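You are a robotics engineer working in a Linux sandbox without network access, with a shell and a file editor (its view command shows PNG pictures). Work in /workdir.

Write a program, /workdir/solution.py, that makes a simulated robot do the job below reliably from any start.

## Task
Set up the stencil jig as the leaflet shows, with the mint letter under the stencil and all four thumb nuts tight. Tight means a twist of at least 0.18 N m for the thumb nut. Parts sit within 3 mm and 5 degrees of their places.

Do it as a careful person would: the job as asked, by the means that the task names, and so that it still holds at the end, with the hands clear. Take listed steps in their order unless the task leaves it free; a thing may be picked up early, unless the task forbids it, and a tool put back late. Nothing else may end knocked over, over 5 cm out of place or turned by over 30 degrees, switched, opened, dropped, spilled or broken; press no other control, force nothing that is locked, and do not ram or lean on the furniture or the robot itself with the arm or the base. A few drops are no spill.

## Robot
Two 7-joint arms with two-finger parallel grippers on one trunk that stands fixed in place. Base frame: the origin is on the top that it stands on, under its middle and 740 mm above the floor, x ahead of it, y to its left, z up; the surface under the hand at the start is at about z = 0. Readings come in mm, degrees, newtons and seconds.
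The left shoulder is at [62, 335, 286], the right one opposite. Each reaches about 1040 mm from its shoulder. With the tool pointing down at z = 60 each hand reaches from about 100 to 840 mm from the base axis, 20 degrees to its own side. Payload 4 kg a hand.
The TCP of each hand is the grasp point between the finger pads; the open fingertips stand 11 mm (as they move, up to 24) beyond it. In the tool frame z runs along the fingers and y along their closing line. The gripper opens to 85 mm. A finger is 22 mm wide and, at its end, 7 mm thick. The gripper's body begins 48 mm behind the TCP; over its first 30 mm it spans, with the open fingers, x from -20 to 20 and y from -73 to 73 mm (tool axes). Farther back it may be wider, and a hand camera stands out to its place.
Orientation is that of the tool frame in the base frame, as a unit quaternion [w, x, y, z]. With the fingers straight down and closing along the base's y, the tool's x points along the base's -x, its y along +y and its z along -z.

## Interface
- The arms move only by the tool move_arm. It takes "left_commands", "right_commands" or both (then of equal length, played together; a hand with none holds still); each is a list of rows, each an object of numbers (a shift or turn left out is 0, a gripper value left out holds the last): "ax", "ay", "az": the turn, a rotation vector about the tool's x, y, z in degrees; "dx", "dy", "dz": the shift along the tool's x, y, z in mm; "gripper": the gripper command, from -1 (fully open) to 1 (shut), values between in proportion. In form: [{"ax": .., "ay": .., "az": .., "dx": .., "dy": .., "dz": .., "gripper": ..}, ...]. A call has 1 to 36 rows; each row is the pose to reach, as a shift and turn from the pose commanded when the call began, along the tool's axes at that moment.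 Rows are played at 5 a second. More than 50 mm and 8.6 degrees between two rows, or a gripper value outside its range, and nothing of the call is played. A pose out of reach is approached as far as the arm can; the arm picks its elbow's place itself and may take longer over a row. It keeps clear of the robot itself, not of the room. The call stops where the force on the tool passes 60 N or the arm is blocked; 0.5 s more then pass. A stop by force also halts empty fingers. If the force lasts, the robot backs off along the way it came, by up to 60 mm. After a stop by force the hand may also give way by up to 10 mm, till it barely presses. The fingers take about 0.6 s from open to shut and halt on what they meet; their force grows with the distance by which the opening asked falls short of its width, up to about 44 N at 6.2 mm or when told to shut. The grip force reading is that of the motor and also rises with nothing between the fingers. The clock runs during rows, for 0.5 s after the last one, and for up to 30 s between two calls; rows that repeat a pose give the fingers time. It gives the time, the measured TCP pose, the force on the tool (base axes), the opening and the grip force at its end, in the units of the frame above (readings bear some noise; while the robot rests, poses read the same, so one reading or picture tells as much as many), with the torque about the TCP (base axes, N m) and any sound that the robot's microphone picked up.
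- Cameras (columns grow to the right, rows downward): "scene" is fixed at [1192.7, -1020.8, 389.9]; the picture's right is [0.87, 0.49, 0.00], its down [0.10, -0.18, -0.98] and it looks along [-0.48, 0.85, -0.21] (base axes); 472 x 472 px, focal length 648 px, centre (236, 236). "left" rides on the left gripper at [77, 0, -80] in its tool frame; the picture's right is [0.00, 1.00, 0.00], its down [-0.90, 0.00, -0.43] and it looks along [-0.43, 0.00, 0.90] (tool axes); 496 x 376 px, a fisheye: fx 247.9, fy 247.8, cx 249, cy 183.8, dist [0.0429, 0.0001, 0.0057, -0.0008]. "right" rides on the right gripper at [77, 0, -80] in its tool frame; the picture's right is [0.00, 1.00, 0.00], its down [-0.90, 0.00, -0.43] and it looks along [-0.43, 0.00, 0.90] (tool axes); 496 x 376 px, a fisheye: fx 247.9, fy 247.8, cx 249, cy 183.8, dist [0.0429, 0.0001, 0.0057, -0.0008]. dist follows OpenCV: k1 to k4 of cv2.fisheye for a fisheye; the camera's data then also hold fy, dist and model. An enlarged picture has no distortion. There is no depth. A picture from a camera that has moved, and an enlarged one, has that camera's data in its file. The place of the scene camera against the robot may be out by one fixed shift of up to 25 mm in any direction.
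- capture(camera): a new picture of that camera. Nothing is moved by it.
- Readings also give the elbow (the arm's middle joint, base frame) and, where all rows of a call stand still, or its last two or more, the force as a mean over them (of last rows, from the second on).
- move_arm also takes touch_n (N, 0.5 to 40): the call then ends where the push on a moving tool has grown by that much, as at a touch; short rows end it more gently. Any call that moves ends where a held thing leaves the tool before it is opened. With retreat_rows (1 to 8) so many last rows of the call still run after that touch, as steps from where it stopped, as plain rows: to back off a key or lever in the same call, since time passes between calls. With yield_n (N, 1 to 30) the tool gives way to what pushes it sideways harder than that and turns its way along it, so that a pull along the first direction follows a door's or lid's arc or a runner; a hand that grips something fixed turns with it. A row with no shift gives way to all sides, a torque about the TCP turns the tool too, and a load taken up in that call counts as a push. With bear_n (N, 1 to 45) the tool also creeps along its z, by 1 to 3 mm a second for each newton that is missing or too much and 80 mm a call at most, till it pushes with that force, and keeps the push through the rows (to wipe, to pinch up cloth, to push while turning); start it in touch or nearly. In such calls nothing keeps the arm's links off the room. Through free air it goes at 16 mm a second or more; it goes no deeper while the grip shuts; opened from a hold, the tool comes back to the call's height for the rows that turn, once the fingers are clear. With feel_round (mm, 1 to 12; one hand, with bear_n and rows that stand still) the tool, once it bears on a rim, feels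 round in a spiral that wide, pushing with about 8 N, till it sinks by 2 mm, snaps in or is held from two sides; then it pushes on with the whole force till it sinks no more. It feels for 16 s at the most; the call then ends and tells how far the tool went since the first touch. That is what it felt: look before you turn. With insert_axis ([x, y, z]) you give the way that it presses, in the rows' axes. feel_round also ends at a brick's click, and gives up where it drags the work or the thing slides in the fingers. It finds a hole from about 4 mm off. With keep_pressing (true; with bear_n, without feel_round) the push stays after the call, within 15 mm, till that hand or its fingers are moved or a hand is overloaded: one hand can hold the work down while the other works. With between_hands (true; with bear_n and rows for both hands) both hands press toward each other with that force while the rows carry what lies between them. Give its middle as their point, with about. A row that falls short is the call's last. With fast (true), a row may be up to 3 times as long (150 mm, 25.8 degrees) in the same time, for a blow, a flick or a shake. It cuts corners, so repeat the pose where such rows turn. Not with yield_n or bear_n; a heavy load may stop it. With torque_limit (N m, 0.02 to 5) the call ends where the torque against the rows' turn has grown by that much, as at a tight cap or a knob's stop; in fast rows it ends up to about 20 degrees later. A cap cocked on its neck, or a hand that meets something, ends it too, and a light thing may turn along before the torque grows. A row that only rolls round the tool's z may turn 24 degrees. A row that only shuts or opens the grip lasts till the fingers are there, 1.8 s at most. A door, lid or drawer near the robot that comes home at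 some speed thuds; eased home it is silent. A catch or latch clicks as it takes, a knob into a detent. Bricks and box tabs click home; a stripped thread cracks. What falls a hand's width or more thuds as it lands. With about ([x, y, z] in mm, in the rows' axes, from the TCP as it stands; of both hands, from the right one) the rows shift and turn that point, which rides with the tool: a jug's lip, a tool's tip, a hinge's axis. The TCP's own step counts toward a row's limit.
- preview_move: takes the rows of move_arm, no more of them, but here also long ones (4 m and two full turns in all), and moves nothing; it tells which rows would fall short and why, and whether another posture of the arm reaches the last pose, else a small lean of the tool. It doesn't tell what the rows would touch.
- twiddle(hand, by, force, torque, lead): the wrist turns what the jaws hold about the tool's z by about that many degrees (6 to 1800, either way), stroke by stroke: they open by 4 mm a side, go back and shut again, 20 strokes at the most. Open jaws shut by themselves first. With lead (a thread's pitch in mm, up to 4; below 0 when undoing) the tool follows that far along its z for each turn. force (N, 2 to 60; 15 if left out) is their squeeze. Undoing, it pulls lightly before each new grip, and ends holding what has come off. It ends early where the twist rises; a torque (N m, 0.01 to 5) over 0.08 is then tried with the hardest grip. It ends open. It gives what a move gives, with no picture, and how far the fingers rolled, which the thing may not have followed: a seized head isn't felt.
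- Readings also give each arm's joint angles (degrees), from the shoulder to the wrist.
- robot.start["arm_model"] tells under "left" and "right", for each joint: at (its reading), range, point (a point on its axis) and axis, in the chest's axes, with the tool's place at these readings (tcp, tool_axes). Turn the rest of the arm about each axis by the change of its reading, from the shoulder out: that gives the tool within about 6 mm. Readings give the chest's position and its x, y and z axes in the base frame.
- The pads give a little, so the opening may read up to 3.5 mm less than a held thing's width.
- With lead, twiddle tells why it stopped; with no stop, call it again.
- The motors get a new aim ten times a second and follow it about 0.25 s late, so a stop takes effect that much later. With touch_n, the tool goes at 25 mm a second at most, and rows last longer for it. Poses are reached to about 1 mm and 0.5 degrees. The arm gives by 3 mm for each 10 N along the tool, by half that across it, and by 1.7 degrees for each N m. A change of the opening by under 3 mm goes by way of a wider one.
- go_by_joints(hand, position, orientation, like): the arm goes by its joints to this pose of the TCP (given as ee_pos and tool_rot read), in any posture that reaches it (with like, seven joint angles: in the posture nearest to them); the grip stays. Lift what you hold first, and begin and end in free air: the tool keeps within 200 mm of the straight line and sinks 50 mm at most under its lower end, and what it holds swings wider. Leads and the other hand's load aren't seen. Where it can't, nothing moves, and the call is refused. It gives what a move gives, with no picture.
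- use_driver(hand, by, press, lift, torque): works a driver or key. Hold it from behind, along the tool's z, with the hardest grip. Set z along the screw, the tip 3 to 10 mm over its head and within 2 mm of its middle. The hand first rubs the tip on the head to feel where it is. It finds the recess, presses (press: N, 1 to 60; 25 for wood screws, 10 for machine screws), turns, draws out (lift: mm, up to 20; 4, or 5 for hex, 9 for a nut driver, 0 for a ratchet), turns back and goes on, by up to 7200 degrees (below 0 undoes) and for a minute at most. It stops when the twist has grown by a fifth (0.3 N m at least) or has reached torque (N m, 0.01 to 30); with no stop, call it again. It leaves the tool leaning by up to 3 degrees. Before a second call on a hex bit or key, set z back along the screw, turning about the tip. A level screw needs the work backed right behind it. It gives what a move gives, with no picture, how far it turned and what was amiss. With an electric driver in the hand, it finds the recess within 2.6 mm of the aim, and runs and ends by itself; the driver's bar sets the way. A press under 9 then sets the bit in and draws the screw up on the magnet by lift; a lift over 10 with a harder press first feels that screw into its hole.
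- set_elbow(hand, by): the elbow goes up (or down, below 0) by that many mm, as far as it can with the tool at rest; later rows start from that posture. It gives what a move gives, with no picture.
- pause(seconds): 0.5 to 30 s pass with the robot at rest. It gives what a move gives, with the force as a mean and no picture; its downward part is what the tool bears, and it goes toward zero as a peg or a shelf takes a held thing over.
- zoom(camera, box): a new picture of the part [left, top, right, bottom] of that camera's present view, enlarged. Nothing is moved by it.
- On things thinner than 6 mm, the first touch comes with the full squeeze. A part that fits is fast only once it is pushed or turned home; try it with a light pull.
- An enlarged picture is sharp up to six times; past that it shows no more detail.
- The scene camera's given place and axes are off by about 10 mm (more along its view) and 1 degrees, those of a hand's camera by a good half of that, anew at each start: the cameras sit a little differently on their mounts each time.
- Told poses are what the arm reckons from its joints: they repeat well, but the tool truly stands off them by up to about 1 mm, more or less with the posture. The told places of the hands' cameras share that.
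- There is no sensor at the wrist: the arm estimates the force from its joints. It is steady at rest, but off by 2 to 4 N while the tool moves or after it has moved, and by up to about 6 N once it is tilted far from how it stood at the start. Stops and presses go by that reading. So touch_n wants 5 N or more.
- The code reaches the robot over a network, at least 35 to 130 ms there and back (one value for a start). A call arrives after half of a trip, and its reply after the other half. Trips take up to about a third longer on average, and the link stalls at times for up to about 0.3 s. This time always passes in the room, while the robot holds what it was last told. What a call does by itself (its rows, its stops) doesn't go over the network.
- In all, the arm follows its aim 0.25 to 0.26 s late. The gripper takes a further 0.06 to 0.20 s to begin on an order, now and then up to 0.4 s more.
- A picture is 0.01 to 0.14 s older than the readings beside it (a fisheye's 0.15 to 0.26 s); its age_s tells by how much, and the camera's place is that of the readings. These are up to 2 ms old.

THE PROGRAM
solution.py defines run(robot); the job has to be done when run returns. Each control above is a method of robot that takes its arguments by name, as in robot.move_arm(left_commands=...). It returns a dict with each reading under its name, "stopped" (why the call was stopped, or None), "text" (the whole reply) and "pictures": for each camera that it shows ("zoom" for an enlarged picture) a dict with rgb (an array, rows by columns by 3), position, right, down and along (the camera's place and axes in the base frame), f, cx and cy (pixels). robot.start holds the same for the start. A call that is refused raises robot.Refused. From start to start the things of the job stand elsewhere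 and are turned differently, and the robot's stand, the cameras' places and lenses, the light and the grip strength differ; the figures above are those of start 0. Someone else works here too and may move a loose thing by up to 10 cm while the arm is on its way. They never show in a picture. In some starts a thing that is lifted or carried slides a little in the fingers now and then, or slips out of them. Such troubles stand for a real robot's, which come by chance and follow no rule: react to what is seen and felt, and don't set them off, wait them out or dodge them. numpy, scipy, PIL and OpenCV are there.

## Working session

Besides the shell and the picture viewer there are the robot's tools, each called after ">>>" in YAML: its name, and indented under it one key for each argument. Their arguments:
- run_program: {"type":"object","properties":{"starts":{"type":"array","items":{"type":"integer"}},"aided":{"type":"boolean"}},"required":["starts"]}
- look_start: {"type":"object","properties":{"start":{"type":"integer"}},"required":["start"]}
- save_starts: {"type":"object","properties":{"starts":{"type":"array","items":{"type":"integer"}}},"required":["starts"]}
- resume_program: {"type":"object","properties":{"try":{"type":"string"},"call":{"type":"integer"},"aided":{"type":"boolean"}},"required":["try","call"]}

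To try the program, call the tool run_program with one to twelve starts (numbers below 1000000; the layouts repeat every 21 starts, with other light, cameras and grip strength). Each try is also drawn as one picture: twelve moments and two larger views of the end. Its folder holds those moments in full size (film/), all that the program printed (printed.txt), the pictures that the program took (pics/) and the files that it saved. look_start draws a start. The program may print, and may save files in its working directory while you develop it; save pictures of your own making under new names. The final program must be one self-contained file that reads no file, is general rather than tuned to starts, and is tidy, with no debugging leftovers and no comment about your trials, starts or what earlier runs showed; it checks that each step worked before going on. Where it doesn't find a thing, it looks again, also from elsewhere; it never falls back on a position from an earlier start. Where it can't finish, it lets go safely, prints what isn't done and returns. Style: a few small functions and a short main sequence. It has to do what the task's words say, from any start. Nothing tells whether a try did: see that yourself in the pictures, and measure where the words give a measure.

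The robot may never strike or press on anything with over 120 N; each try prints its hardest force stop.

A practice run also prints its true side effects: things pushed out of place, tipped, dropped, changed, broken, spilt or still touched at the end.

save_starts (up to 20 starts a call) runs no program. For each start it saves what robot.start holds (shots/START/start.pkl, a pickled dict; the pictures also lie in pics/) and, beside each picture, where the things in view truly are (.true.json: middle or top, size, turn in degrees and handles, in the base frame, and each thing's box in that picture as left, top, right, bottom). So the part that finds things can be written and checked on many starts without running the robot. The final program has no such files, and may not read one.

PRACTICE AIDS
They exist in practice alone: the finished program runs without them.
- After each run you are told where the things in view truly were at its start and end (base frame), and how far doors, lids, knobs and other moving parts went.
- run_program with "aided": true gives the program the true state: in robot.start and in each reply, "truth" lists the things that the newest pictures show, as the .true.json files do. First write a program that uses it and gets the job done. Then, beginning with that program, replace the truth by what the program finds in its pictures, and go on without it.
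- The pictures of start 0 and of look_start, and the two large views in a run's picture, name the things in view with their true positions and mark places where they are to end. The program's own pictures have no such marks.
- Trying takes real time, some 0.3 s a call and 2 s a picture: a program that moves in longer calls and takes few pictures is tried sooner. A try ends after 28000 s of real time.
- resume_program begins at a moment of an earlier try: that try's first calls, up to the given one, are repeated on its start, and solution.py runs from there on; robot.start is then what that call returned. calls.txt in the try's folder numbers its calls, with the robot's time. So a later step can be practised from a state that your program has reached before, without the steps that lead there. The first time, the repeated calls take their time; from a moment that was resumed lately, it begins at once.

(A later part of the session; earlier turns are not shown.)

View /workdir/v/all_right.png

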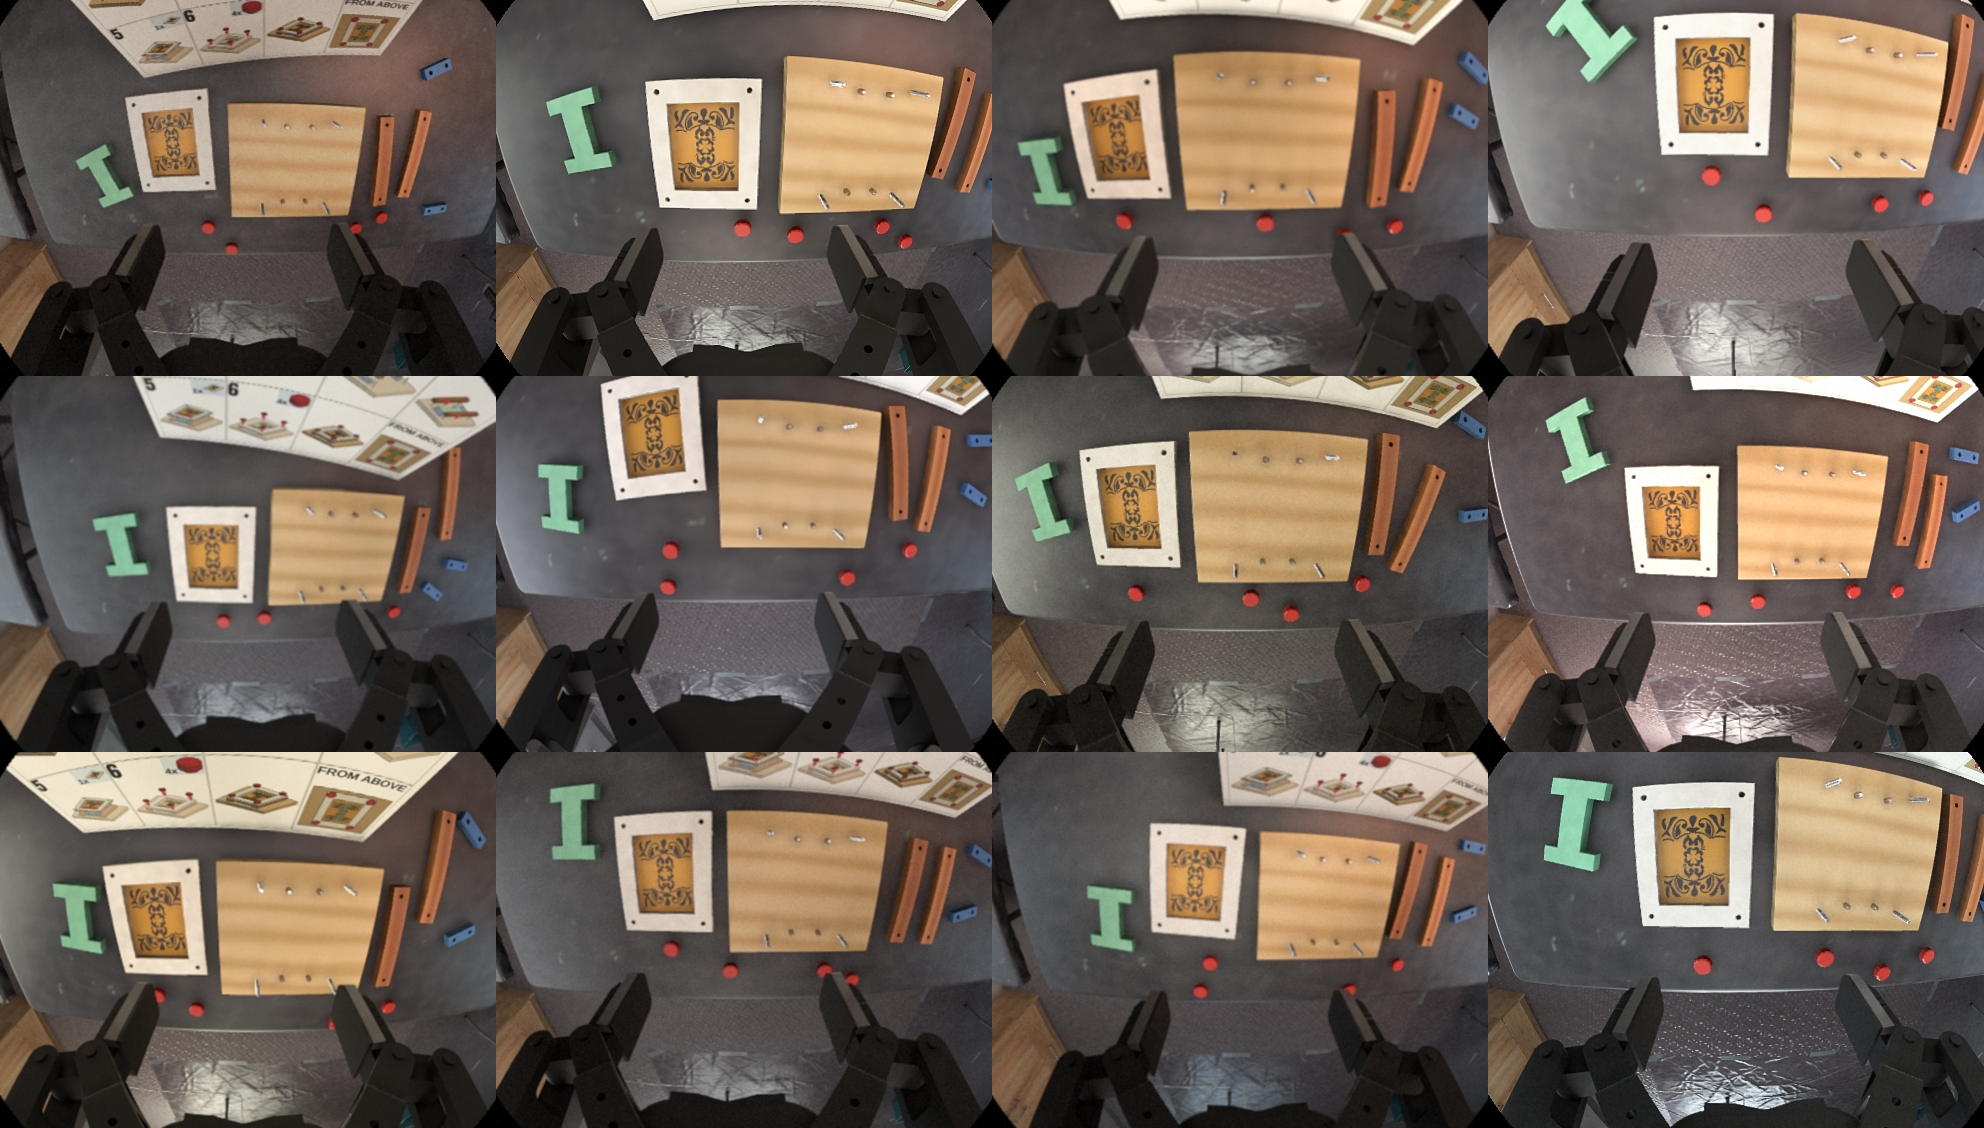

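View /workdir/v/all_scene.png

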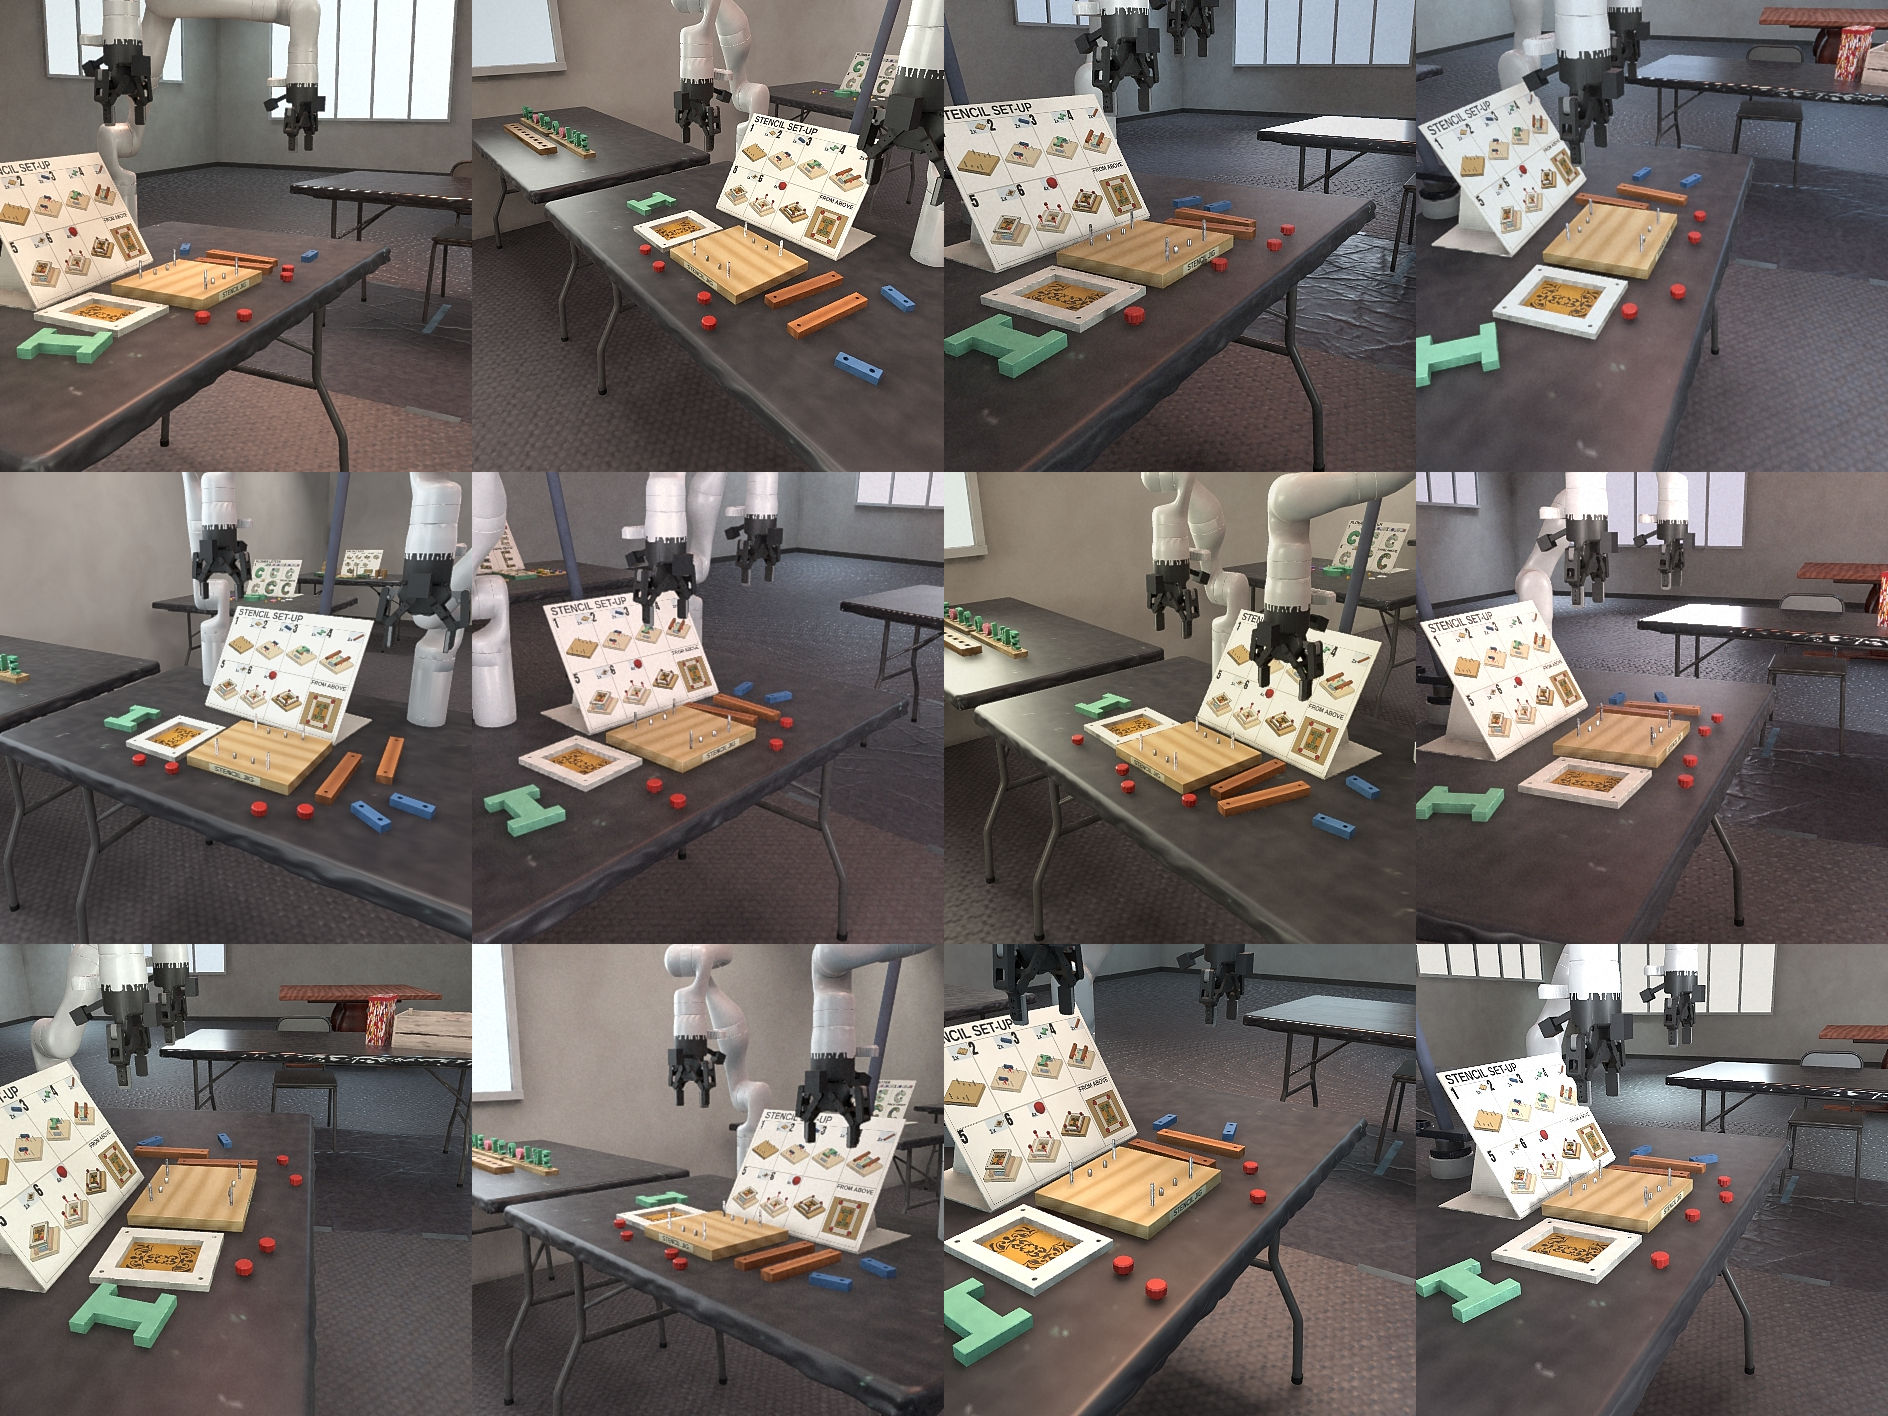

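```bash
cd /workdir; cat > solution.py <<'E'
import numpy as np
from PIL import Image
def run(robot):
    B={'leaf':(200,125,380,280),'l1':(222,140,296,195),'l2':(285,150,365,205),'l3':(205,185,290,250),'l4':(270,195,355,270),
       'jig':(185,235,340,330),'pins':(205,255,285,315),'frame':(120,235,230,295),'nuts':(245,320,320,352),'stop':(345,315,440,365),'rail':(310,260,410,335)}
    for k,b in B.items():
        r=robot.zoom(camera='scene',box=list(b))
        Image.fromarray(r['pictures']['zoom']['rgb']).save(f'z_{k}.png')
    print(r['text']); print({k:(v if k!='rgb' else v.shape) for k,v in r['pictures']['zoom'].items()}); print(r.keys())
    print(robot.start.get('truth'))
    print([a for a in dir(robot)])
    r=robot.move_arm(left_commands=[{'dz':-10}])
    print(r['text']);print(r.keys(), r['pictures'].keys())
    r=robot.capture(camera='left')
    print(r['text']);print(r.keys(), r['pictures'].keys())
    r=robot.preview_move(left_commands=[{'dz':-10},{'dy':-900}])
    print(r)
E
```

```text
(no output)
```

>>> run_program:
  starts: [4]
  aided: true

```text
start 4: the program ran to its end; ended at 3 s after 14 calls; force stops 0; side effects: none; picture: runs/003_start4/film.png
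truly, at the start (base frame, mm): stencil jig middle [460.0, 70.0, 33.0], turned 90.0 degrees; side rail middle [464.0, 251.0, 9.0], turned 92.0 degrees; end stop middle [564.0, 342.0, 8.0], turned 61.0 degrees; side rail middle [338.0, 316.0, 9.0], turned 97.0 degrees; end stop middle [496.0, 395.0, 8.0], turned 83.0 degrees; small serif letter middle [448.0, -330.0, 9.0], turned 94.0 degrees; stencil frame middle [476.0, -155.0, 7.0], turned 88.0 degrees; thumb nut middle [619.0, -141.0, 10.0], turned 58.0 degrees; thumb nut middle [611.0, -56.0, 10.0], turned 78.0 degrees; thumb nut middle [647.0, 173.0, 10.0], turned 86.0 degrees; thumb nut middle [612.0, 245.0, 10.0], turned 95.0 degrees; leaflet middle [197.0, -9.0, 133.0], turned 81.0 degrees
truly, at the end (base frame, mm): stencil jig middle [460.0, 70.0, 33.0], turned 90.0 degrees; side rail middle [464.0, 251.0, 9.0], turned 92.0 degrees; end stop middle [564.0, 342.0, 8.0], turned 61.0 degrees; side rail middle [338.0, 316.0, 9.0], turned 97.0 degrees; end stop middle [496.0, 395.0, 8.0], turned 83.0 degrees; small serif letter middle [448.0, -330.0, 9.0], turned 94.0 degrees; stencil frame middle [476.0, -155.0, 7.0], turned 88.0 degrees; thumb nut middle [619.0, -141.0, 10.0], turned 58.0 degrees; thumb nut middle [611.0, -56.0, 10.0], turned 78.0 degrees; thumb nut middle [647.0, 173.0, 10.0], turned 86.0 degrees; thumb nut middle [612.0, 245.0, 10.0], turned 95.0 degrees; leaflet middle [197.0, -9.0, 133.0], turned 81.0 degrees
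_tool_rot', 'left_wrist_force', 'left_torque', 'left_finger_gap', 'left_grip_force', 'left_joint angles', 'left_elbow', 'right_ee_pos', 'right_tool_rot', 'right_wrist_force', 'right_torque', 'right_finger_gap', 'right_grip_force', 'right_joint angles', 'right_elbow', "left joints allow a turn about the tool's z of", 'chest position', 'chest axes', 'truth', 'pictures']) dict_keys([])
taken
dict_keys(['stopped', 'text', 'taken', 'truth', 'pictures']) dict_keys(['left'])
{'stopped': None, 'text': 'left hand would fall short: row 2 (row 2: joint 1 at its end (1 is at the shoulder); short by 577.0 mm and 0.0 degrees; no clear posture reaches the last pose from here)', 'left hand would fall short': 'row 2 (row 2: joint 1 at its end (1 is at the shoulder); short by 577.0 mm and 0.0 degrees; no clear posture reaches the last pose from here)', 'truth': [{'name': 'stencil jig', 'centre': [460.0, 70.0, 33.0], 'size': [240.0, 220.0, 65.0], 'yaw': 90.0, 'tilt': 0, 'foot_top_z': [0.0, 65.0]}, {'name': 'side rail', 'centre': [464.0, 251.0, 9.0], 'size': [30.0, 190.0, 18.0], 'yaw': 92.0, 'tilt': 0, 'foot_top_z': [0.0, 18.0]}, {'name': 'end stop', 'centre': [564.0, 342.0, 8.0], 'size': [72.0, 22.0, 16.0], 'yaw': 61.0, 'tilt': 0, 'foot_top_z': [0.0, 16.0]}, {'name': 'side rail', 'centre': [338.0, 316.0, 9.0], 'size': [30.0, 190.0, 18.0], 'yaw': 97.0, 'tilt': 0, 'foot_top_z': [0.0, 18.0]}, {'name': 'end stop', 'centre': [496.0, 395.0, 8.0], 'size': [72.0, 22.0, 16.0], 'yaw': 83.0, 'tilt': 0, 'foot_top_z': [0.0, 16.0]}, {'name': 'small serif letter', 'centre': [448.0, -330.0, 9.0], 'size': [90.0, 120.0, 18.0], 'yaw': 94.0, 'tilt': 0, 'foot_top_z': [0.0, 18.0]}, {'name': 'stencil frame', 'centre': [476.0, -155.0, 7.0], 'size': [152.0, 190.0, 13.0], 'yaw': 88.0, 'tilt': 0, 'foot_top_z': [0.0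, 13.0]}, {'name': 'thumb nut', 'centre': [619.0, -141.0, 10.0], 'size': [28.0, 28.0, 19.0], 'yaw': 58.0, 'tilt': 0, 'foot_top_z': [0.0, 19.0]}, {'name': 'thumb nut', 'centre': [611.0, -56.0, 10.0], 'size': [28.0, 28.0, 19.0], 'yaw': 78.0, 'tilt': 0, 'foot_top_z': [0.0, 19.0]}, {'name': 'thumb nut', 'centre': [647.0, 173.0, 10.0], 'size': [28.0, 28.0, 19.0], 'yaw': 86.0, 'tilt': 0, 'foot_top_z': [0.0, 19.0]}, {'name': 'thumb nut', 'centre': [612.0, 245.0, 10.0], 'size': [28.0, 28.0, 19.0], 'yaw': 95.0, 'tilt': 0, 'foot_top_z': [0.0, 19.0]}, {'name': 'leaflet', 'centre': [197.0, -9.0, 133.0], 'size': [420.0, 193.0, 265.0], 'yaw': 81.0, 'tilt': 0, 'foot_top_z': [0.0, 265.0]}], 'pictures': {}}
```

```bash
cd /workdir/runs/003_start4; ls -R . | head -60; cut -c1-700 printed.txt | head -60; python -c "
from PIL import Image
for n,ks in [('a',['l1','l2','l3','l4']),('b',['leaf','jig','pins','frame','nuts','stop'])]:
    ims=[Image.open(f'z_{k}.png') for k in ks]; print([i.size for i in ims])
    w=max(i.size[0] for i in ims);h=max(i.size[1] for i in ims)
    M=Image.new('RGB',(w*2,h*((len(ims)+1)//2)))
    for i,im in enumerate(ims): M.paste(im,((i%2)*w,(i//2)*h))
    M=M.resize((int(M.size[0]*1.5),int(M.size[1]*1.5)),Image.LANCZOS)
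    M.save(f'/workdir/v/{n}.png')
"
```

```text
.:
calls.txt
film
film.png
pics
printed.txt
solution.py
z_frame.png
z_jig.png
z_l1.png
z_l2.png
z_l3.png
z_l4.png
z_leaf.png
z_nuts.png
z_pins.png
z_rail.png
z_stop.png

./film:
00_0s.png
01_0s.png
02_0s.png
03_0s.png
04_0s.png
05_0s.png
06_3s.png
07_3s.png
08_3s.png
09_3s.png
10_3s.png
11_3s.png

./pics:
000_left.json
000_left.png
000_right.json
000_right.png
000_scene.json
000_scene.png
001_zoom.json
001_zoom.png
002_zoom.json
002_zoom.png
003_zoom.json
003_zoom.png
004_zoom.json
004_zoom.png
005_zoom.json
005_zoom.png
006_zoom.json
006_zoom.png
007_zoom.json
007_zoom.png
008_zoom.json
008_zoom.png
009_zoom.json
009_zoom.png
010_zoom.json
010_zoom.png
4.72 times; it has an f, cx and cy of its own
{'position': array([1226. ,  517.9,  466.3]), 'right': array([-0.5594,  0.8289,  0.    ]), 'down': array([ 0.3039,  0.2051, -0.9304]), 'along': array([-0.7712, -0.5204, -0.3667]), 'f': 2122.1, 'cx': -349.3, 'cy': -54.3, 'age_s': 0.099, 'rgb': (472, 472, 3)}
dict_keys(['stopped', 'text', '4.72 times; it has an f, cx and cy of its own', 'truth', 'pictures'])
[{'name': 'stencil jig', 'centre': [460.0, 70.0, 33.0], 'size': [240.0, 220.0, 65.0], 'yaw': 90.0, 'tilt': 0, 'foot_top_z': [0.0, 65.0]}, {'name': 'side rail', 'centre': [464.0, 251.0, 9.0], 'size': [30.0, 190.0, 18.0], 'yaw': 92.0, 'tilt': 0, 'foot_top_z': [0.0, 18.0]}, {'name': 'end stop', 'centre': [564.0, 342.0, 8.0], 'size': [72.0, 22.0, 16.0], 'yaw': 61.0, 'tilt': 0, 'foot_top_z': [0.0, 16.0]}, {'name': 'side rail', 'centre': [338.0, 316.0, 9.0], 'size': [30.0, 190.0, 18.0], 'yaw': 97.0, 'tilt': 0, 'foot_top_z': [0.0, 18.0]}, {'name': 'end stop', 'centre': [496.0, 395.0, 8.0], 'size': [72.0, 22.0, 16.0], 'yaw': 83.0, 'tilt': 0, 'foot_top_z': [0.0, 16.0]}, {'name': 'small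 serif letter',
['Refused', '__class__', '__delattr__', '__dict__', '__dir__', '__doc__', '__eq__', '__firstlineno__', '__format__', '__ge__', '__getattr__', '__getattribute__', '__getstate__', '__gt__', '__hash__', '__init__', '__init_subclass__', '__le__', '__lt__', '__module__', '__ne__', '__new__', '__reduce__', '__reduce_ex__', '__repr__', '__setattr__', '__sizeof__', '__static_attributes__', '__str__', '__subclasshook__', '__weakref__', '_answer', '_n', 'start']
t: 3.3
left_ee_pos: [412.0, 354.9, 287.1]
left_tool_rot: [0.002, -0.001, 1.0, 0.0]
left_wrist_force: [-0.7, 0.5, -0.3]
left_torque: [-0.08, -0.05, -0.01]
left_finger_gap: 85.1
left_grip_force: 0.0
left_joint angles: [115.5, -42.5, 76.9, 103.6, 41.3, 88.4, 135.7]
left_elbow: [190.1, 578.1, 600.0]
right_ee_pos: [366.0, -87.8, 331.0]
right_tool_rot: [0.0, 0.0, 1.0, 0.0]
right_wrist_force: [0.1, -0.8, 0.5]
right_torque: [0.03, 0.02, 0.02]
right_finger_gap: 85.1
right_grip_force: 0.1
right_joint angles: [22.8, 12.2, -19.3, 89.0, 4.1, 79.5, 137.5]
right_elbow: [142.1, -302.0, 697.8]
left joints allow a turn about the tool's z of: [60.0, -360.0]
chest position: [-0.0, -0.0, 285.7]
chest axes: [[1.0, 0.0, 0.0], [0.0, 1.0, 0.0], [0.0, 0.0, 1.0]]
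dict_keys(['stopped', 'text', 't', 'left_ee_pos', 'left_tool_rot', 'left_wrist_force', 'left_torque', 'left_finger_gap', 'left_grip_force', 'left_joint angles', 'left_elbow', 'right_ee_pos', 'right_tool_rot', 'right_wrist_force', 'right_torque', 'right_finger_gap', 'right_grip_force', 'right_joint angles', 'right_elbow', "left joints allow a turn about the tool's z of", 'chest position', 'chest axes', 'truth', 'pictures']) dict_keys([])
taken
dict_keys(['stopped', 'text', 'taken', 'truth', 'pictures']) dict_keys(['left'])
{'stopped': None, 'text': 'left hand would fall short: row 2 (row 2: joint 1 at its end (1 is at the shoulder); short by 577.0 mm and 0.0 degrees; no clear posture reaches the last pose from here)', 'left hand would fall short': 'row 2 (row 2: joint 1 at its end (1 is at the shoulder); short by 577.0 mm and 0.0 degrees; no clear posture reaches the last pose from here)', 'truth': [{'name': 'stencil jig', 'centre': [460.0, 70.0, 33.0], 'size': [240.0, 220.0, 65.0], 'yaw': 90.0, 'tilt': 0, 'foot_top_z': [0.0, 65.0]}, {'name': 'side rail', 'centre': [464.0, 251.0, 9.0], 'size': [30.0, 190.0, 18.0], 'yaw': 92.0, 'tilt': 0, 'foot_top_z': [0.0, 18.0]}, {'name': 'end stop', 'centre': [564.0, 342.0,
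[(472, 472), (472, 472), (472, 472), (472, 472)]
[(472, 472), (472, 472), (472, 472), (472, 472), (472, 472), (472, 472)]
```

View /workdir/v/a.png

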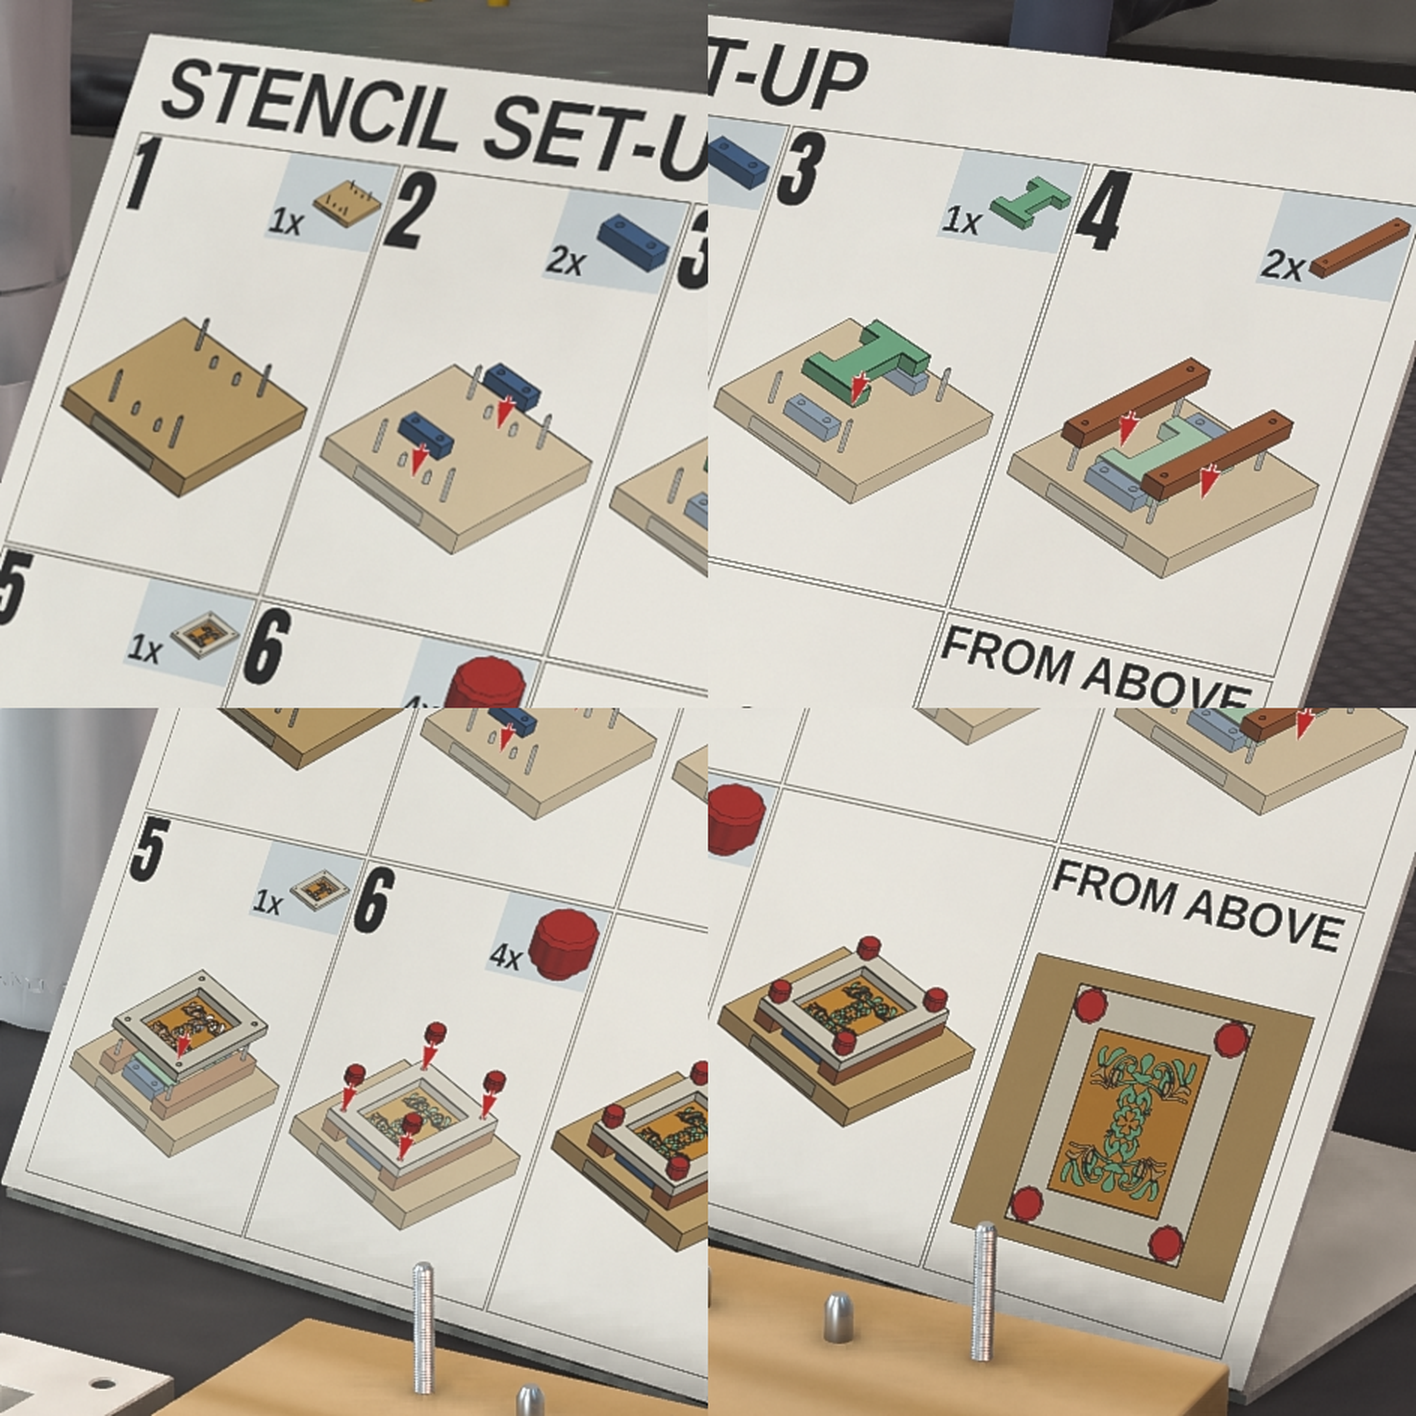

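View /workdir/v/b.png

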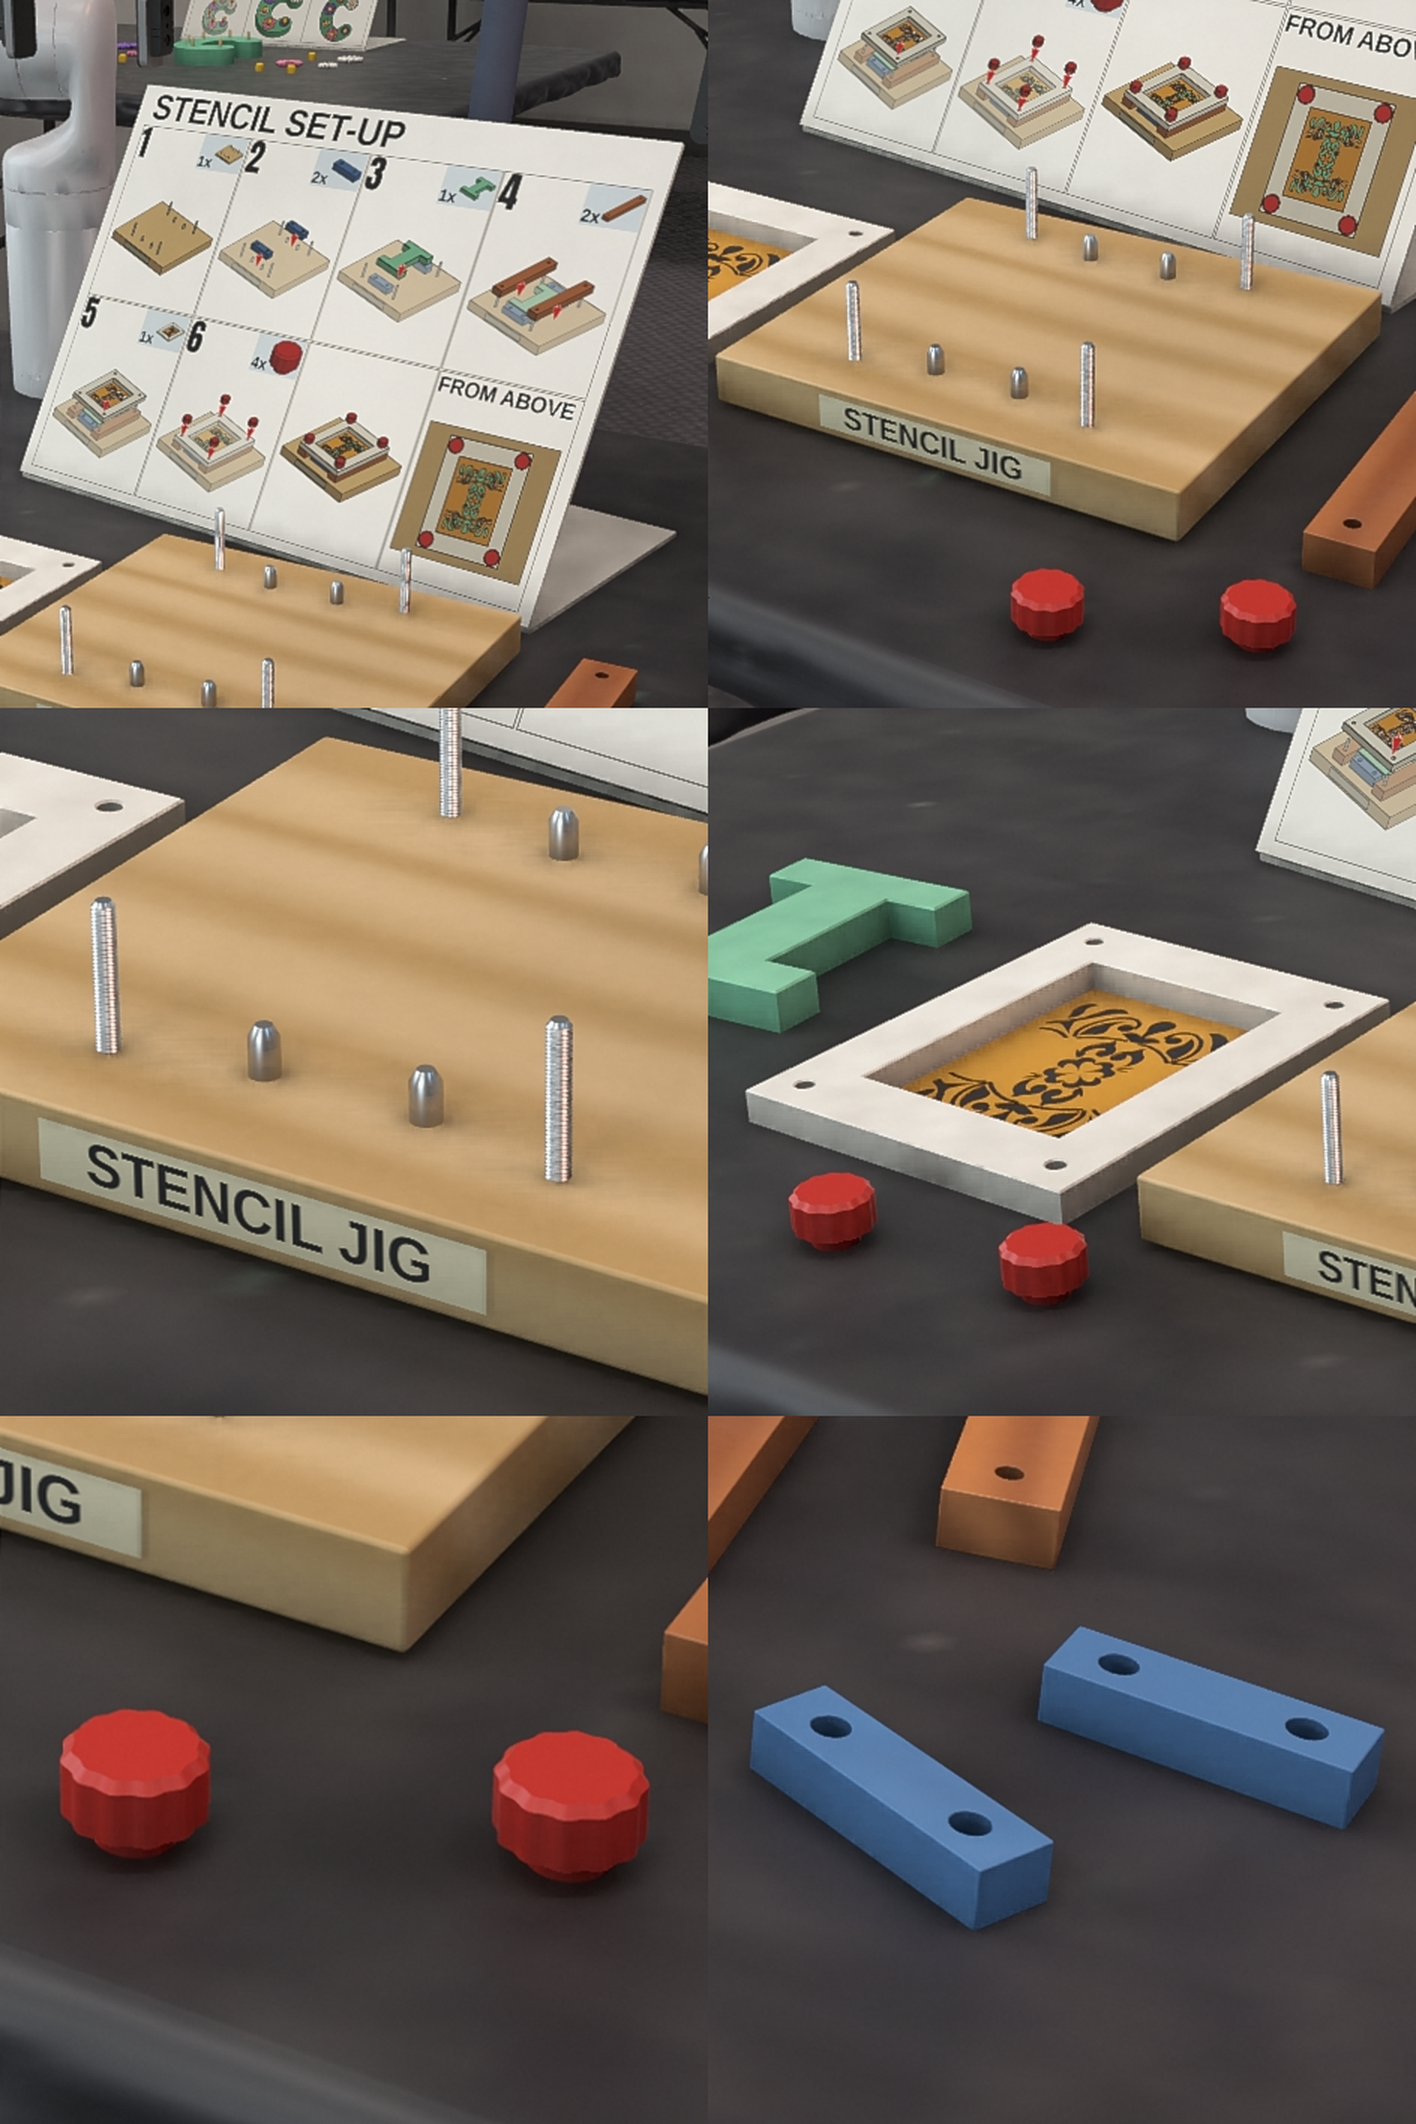

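```bash
cd /workdir; cat > base.py <<'E'
import numpy as np, pickle
from scipy.spatial.transform import Rotation as Rot
DOWN=np.diag([-1.,1.,-1.])
def rz(a): return Rot.from_euler('z',a,degrees=True).as_matrix()
def ori(yaw,tx=0,ty=0): return rz(yaw)@DOWN@Rot.from_rotvec([tx,ty,0],degrees=True).as_matrix()
class Arm:
    def __init__(s,robot,name,shared):
        s.r=robot;s.n=name;s.sh=shared
    def get(s,k): return s.sh['last'][s.n+'_'+k]
    @property
    def p(s): return np.array(s.get('ee_pos'),float)
    @property
    def R(s):
        w,x,y,z=s.get('tool_rot'); return Rot.from_quat([x,y,z,w]).as_matrix()
    def play(s,rows,**kw):
        r=s.r.move_arm(**{s.n+'_commands':rows},**kw); s.sh['last']=r; return r
    def call(s,f,**kw):
        r=getattr(s.r,f)(**kw)
        if s.n+'_ee_pos' in r: s.sh['last']=r
        return r
    def go(s,p,R=None,step=40,grip=None,hold=1,**kw):
        R=s.R if R is None else R
        d=s.R.T@(np.array(p,float)-s.p); a=Rot.from_matrix(s.R.T@R).as_rotvec(degrees=True)
        n=int(max(1,np.ceil(np.linalg.norm(d)/step),np.ceil(np.linalg.norm(a)/8)))
        rows=[dict(zip(['dx','dy','dz','ax','ay','az'],map(float,np.r_[d,a]*min(i,n)/n))) for i in range(1,n+1+hold)]
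        if grip is not None:
            for r in rows: r['gripper']=grip
        return s.play(rows,**kw)
    def fine(s,p,R=None,**kw):
        s.go(p,R,**kw); return s.go(p,R)
    def grip(s,gap):
        return s.play([{'gripper':float(np.clip(1-2*gap/85,-1,1))}])
    def show(s,tag=''):
        r=s.sh['last']
        e=Rot.from_matrix(s.R@DOWN).as_euler('xyz',degrees=True)
        known=('left_','right_','chest','t:')
        extra=[l for l in r['text'].split('\n') if not l.startswith(known)]
        print(tag,'t',r['t'],s.p,e.round(1),'F',s.get('wrist_force'),'T',s.get('torque'),'gap',s.get('finger_gap'),s.get('grip_force'),r['stopped'],extra)
    def pic(s,tag,box=None):
        if box is None: r=s.r.capture(camera=s.n); P=r['pictures'][s.n]
        else: r=s.r.zoom(camera=s.n,box=list(box)); P=r['pictures']['zoom']
        P=dict(P);P['tp']=s.p;P['tR']=s.R;P['hand']=s.n;P['truth']=r.get('truth');P['q']=s.get('joint angles');P['gap']=s.get('finger_gap')
        pickle.dump(P,open(tag+'.pkl','wb'));return P
def arms(robot):
    sh={'last':robot.start}
    return Arm(robot,'left',sh),Arm(robot,'right',sh)
E
cat base.py > solution.py; cat >> solution.py <<'E'
def run(robot):
    L,R=arms(robot)
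    J=np.array([460,70,0.])
    L.go([420,450,300],ori(0));L.show()
    i=0
    for d,yaw,ty in [((0,0,220),0,0),((0,0,130),0,0),((0,0,130),80,0),((0,0,130),-80,0),((16,-225,130),0,0),((16,-225,100),80,0),((16,-225,100),-80,0),((0,-400,100),0,0),((190,-170,80),0,0)]:
        R.go(J+d,ori(yaw,0,ty),hold=2);R.show();print(R.get('joint angles'))
        R.pic(f'r{i}');P=R.pic(f'r{i}z',(124,10,372,198));i+=1
        print({k:(v if k!='rgb' else v.shape) for k,v in P.items() if k not in('truth','tR','q')})
    R.go([420,-400,300],ori(0))
    i=0
    for d,yaw,ty in [((0,0,220),0,0),((0,0,130),0,0),((0,0,130),80,0),((0,0,130),-80,0),((10,181,110),0,0),((80,300,80),-80,0),((80,300,80),0,0)]:
        L.go(J+d,ori(yaw,0,ty),hold=2);L.show();print(L.get('joint angles'))
        L.pic(f'l{i}');P=L.pic(f'l{i}z',(124,10,372,198));i+=1
    for b in [(0,0,496,376),(100,0,400,300),(0,0,100,100),(200,100,260,250)]:
        P=L.pic('tmp',b)
        print(b,{k:(v if k!='rgb' else v.shape) for k,v in P.items() if k not in('truth','tR','q')})
E
```

```text
(no output)
```

>>> run_program:
  starts: [4]

```text
start 4: the program ran to its end; ended at 59 s after 54 calls; force stops 0; side effects: none; picture: runs/004_start4/film.png
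truly, at the start (base frame, mm): stencil jig middle [460.0, 70.0, 33.0], turned 90.0 degrees; side rail middle [464.0, 251.0, 9.0], turned 92.0 degrees; end stop middle [564.0, 342.0, 8.0], turned 61.0 degrees; side rail middle [338.0, 316.0, 9.0], turned 97.0 degrees; end stop middle [496.0, 395.0, 8.0], turned 83.0 degrees; small serif letter middle [448.0, -330.0, 9.0], turned 94.0 degrees; stencil frame middle [476.0, -155.0, 7.0], turned 88.0 degrees; thumb nut middle [619.0, -141.0, 10.0], turned 58.0 degrees; thumb nut middle [611.0, -56.0, 10.0], turned 78.0 degrees; thumb nut middle [647.0, 173.0, 10.0], turned 86.0 degrees; thumb nut middle [612.0, 245.0, 10.0], turned 95.0 degrees; leaflet middle [197.0, -9.0, 133.0], turned 81.0 degrees
truly, at the end (base frame, mm): stencil jig middle [460.0, 70.0, 33.0], turned 90.0 degrees; side rail middle [464.0, 251.0, 9.0], turned 92.0 degrees; end stop middle [564.0, 342.0, 8.0], turned 61.0 degrees; side rail middle [338.0, 316.0, 9.0], turned 97.0 degrees; end stop middle [496.0, 395.0, 8.0], turned 83.0 degrees; small serif letter middle [448.0, -330.0, 9.0], turned 94.0 degrees; stencil frame middle [476.0, -155.0, 7.0], turned 88.0 degrees; thumb nut middle [619.0, -141.0, 10.0], turned 58.0 degrees; thumb nut middle [611.0, -56.0, 10.0], turned 78.0 degrees; thumb nut middle [647.0, 173.0, 10.0], turned 86.0 degrees; thumb nut middle [612.0, 245.0, 10.0], turned 95.0 degrees
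05] gap 85.1 0.0 None ["left joints allow a turn about the tool's z of: [160.0, -200.0]"]
[175.6, -47.8, 119.4, 96.3, 45.5, 64.2, 30.2]
 t 49.2 [460.1  70.2 130.2] [  0.1  -0.3 -80. ] F [-1.8, 0.1, 0.3] T [-0.09, -0.33, -0.06] gap 85.1 0.0 None ["left joints allow a turn about the tool's z of: [0.0, -360.0]"]
[170.0, -68.2, 89.9, 97.3, 68.5, 87.1, 173.2]
 t 52.5 [469.6 250.7 110.6] [0.  0.2 0. ] F [1.0, 1.2, -0.1] T [-0.23, 0.15, -0.16] gap 85.1 0.1 None ["left joints allow a turn about the tool's z of: [70.0, -330.0]"]
[143.9, -59.7, 97.9, 109.9, 62.9, 73.6, 112.4]
 t 55.9 [520.6 337.2  87.7] [  0.1  -0.1 -58. ] F [0.6, 1.0, 0.0] T [-0.18, 0.1, 0.02] gap 85.1 0.1 None ['left hand out of reach, approached as far as the arm can: row 9 (row 9: joint 6, 7 at its end (1 is at the shoulder); short by 13.0 mm and 7.0 degrees)', "left joints allow a turn about the tool's z of: [0.0, -350.0]"]
[141.6, -96.1, 63.3, 102.7, 90.4, 117.3, 175.3]
 t 58.7 [540.1 371.1  80.6] [ 0.3  0.1 -0.1] F [-0.3, 0.1, -0.7] T [-0.18, 0.03, -0.08] gap 85.1 0.0 None ["left joints allow a turn about the tool's z of: [50.0, -360.0]"]
[134.1, -82.2, 82.3, 98.7, 81.2, 96.6, 126.3]
(0, 0, 496, 376) {'position': array([463.1, 371. , 160.4]), 'right': array([0.0014, 1.    , 0.0043]), 'down': array([ 0.9034, -0.0031,  0.4287]), 'along': array([ 0.4287,  0.0033, -0.9034]), 'f': 115.7, 'cx': 247.8, 'cy': 247.8, 'age_s': 0.258, 'rgb': (496, 496, 3), 'tp': array([540.1, 371.1,  80.6]), 'hand': 'left', 'gap': 85.1}
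(100, 0, 400, 300) {'position': array([463.1, 371. , 160.3]), 'right': array([0.0015, 1.    , 0.0043]), 'down': array([ 0.9034, -0.0031,  0.4287]), 'along': array([ 0.4287,  0.0032, -0.9034]), 'f': 298.2, 'cx': 245.6, 'cy': 315.4, 'age_s': 0.247, 'rgb': (496, 496, 3), 'tp': array([540.1, 371.1,  80.6]), 'hand': 'left', 'gap': 85.1}
(0, 0, 100, 100) {'position': array([463.1, 371. , 160.3]), 'right': array([0.0015, 1.    , 0.0043]), 'down': array([ 0.9035, -0.0032,  0.4287]), 'along': array([ 0.4287,  0.0032, -0.9035]), 'f': 283.2, 'cx': 607.2, 'cy': 607.2, 'age_s': 0.237, 'rgb': (496, 496, 3), 'tp': array([540.1, 371.1,  80.6]), 'hand': 'left', 'gap': 85.1}
(200, 100, 260, 250) {'position': array([463.1, 371. , 160.3]), 'right': array([0.0015, 1.    , 0.0042]), 'down': array([ 0.9035, -0.0031,  0.4286]), 'along': array([ 0.4286,  0.0031, -0.9035]), 'f': 786.9, 'cx': 311.1, 'cy': 278.6, 'age_s': 0.237, 'rgb': (496, 496, 3), 'tp': array([540.1, 371.1,  80.6]), 'hand': 'left', 'gap': 85.1}
```

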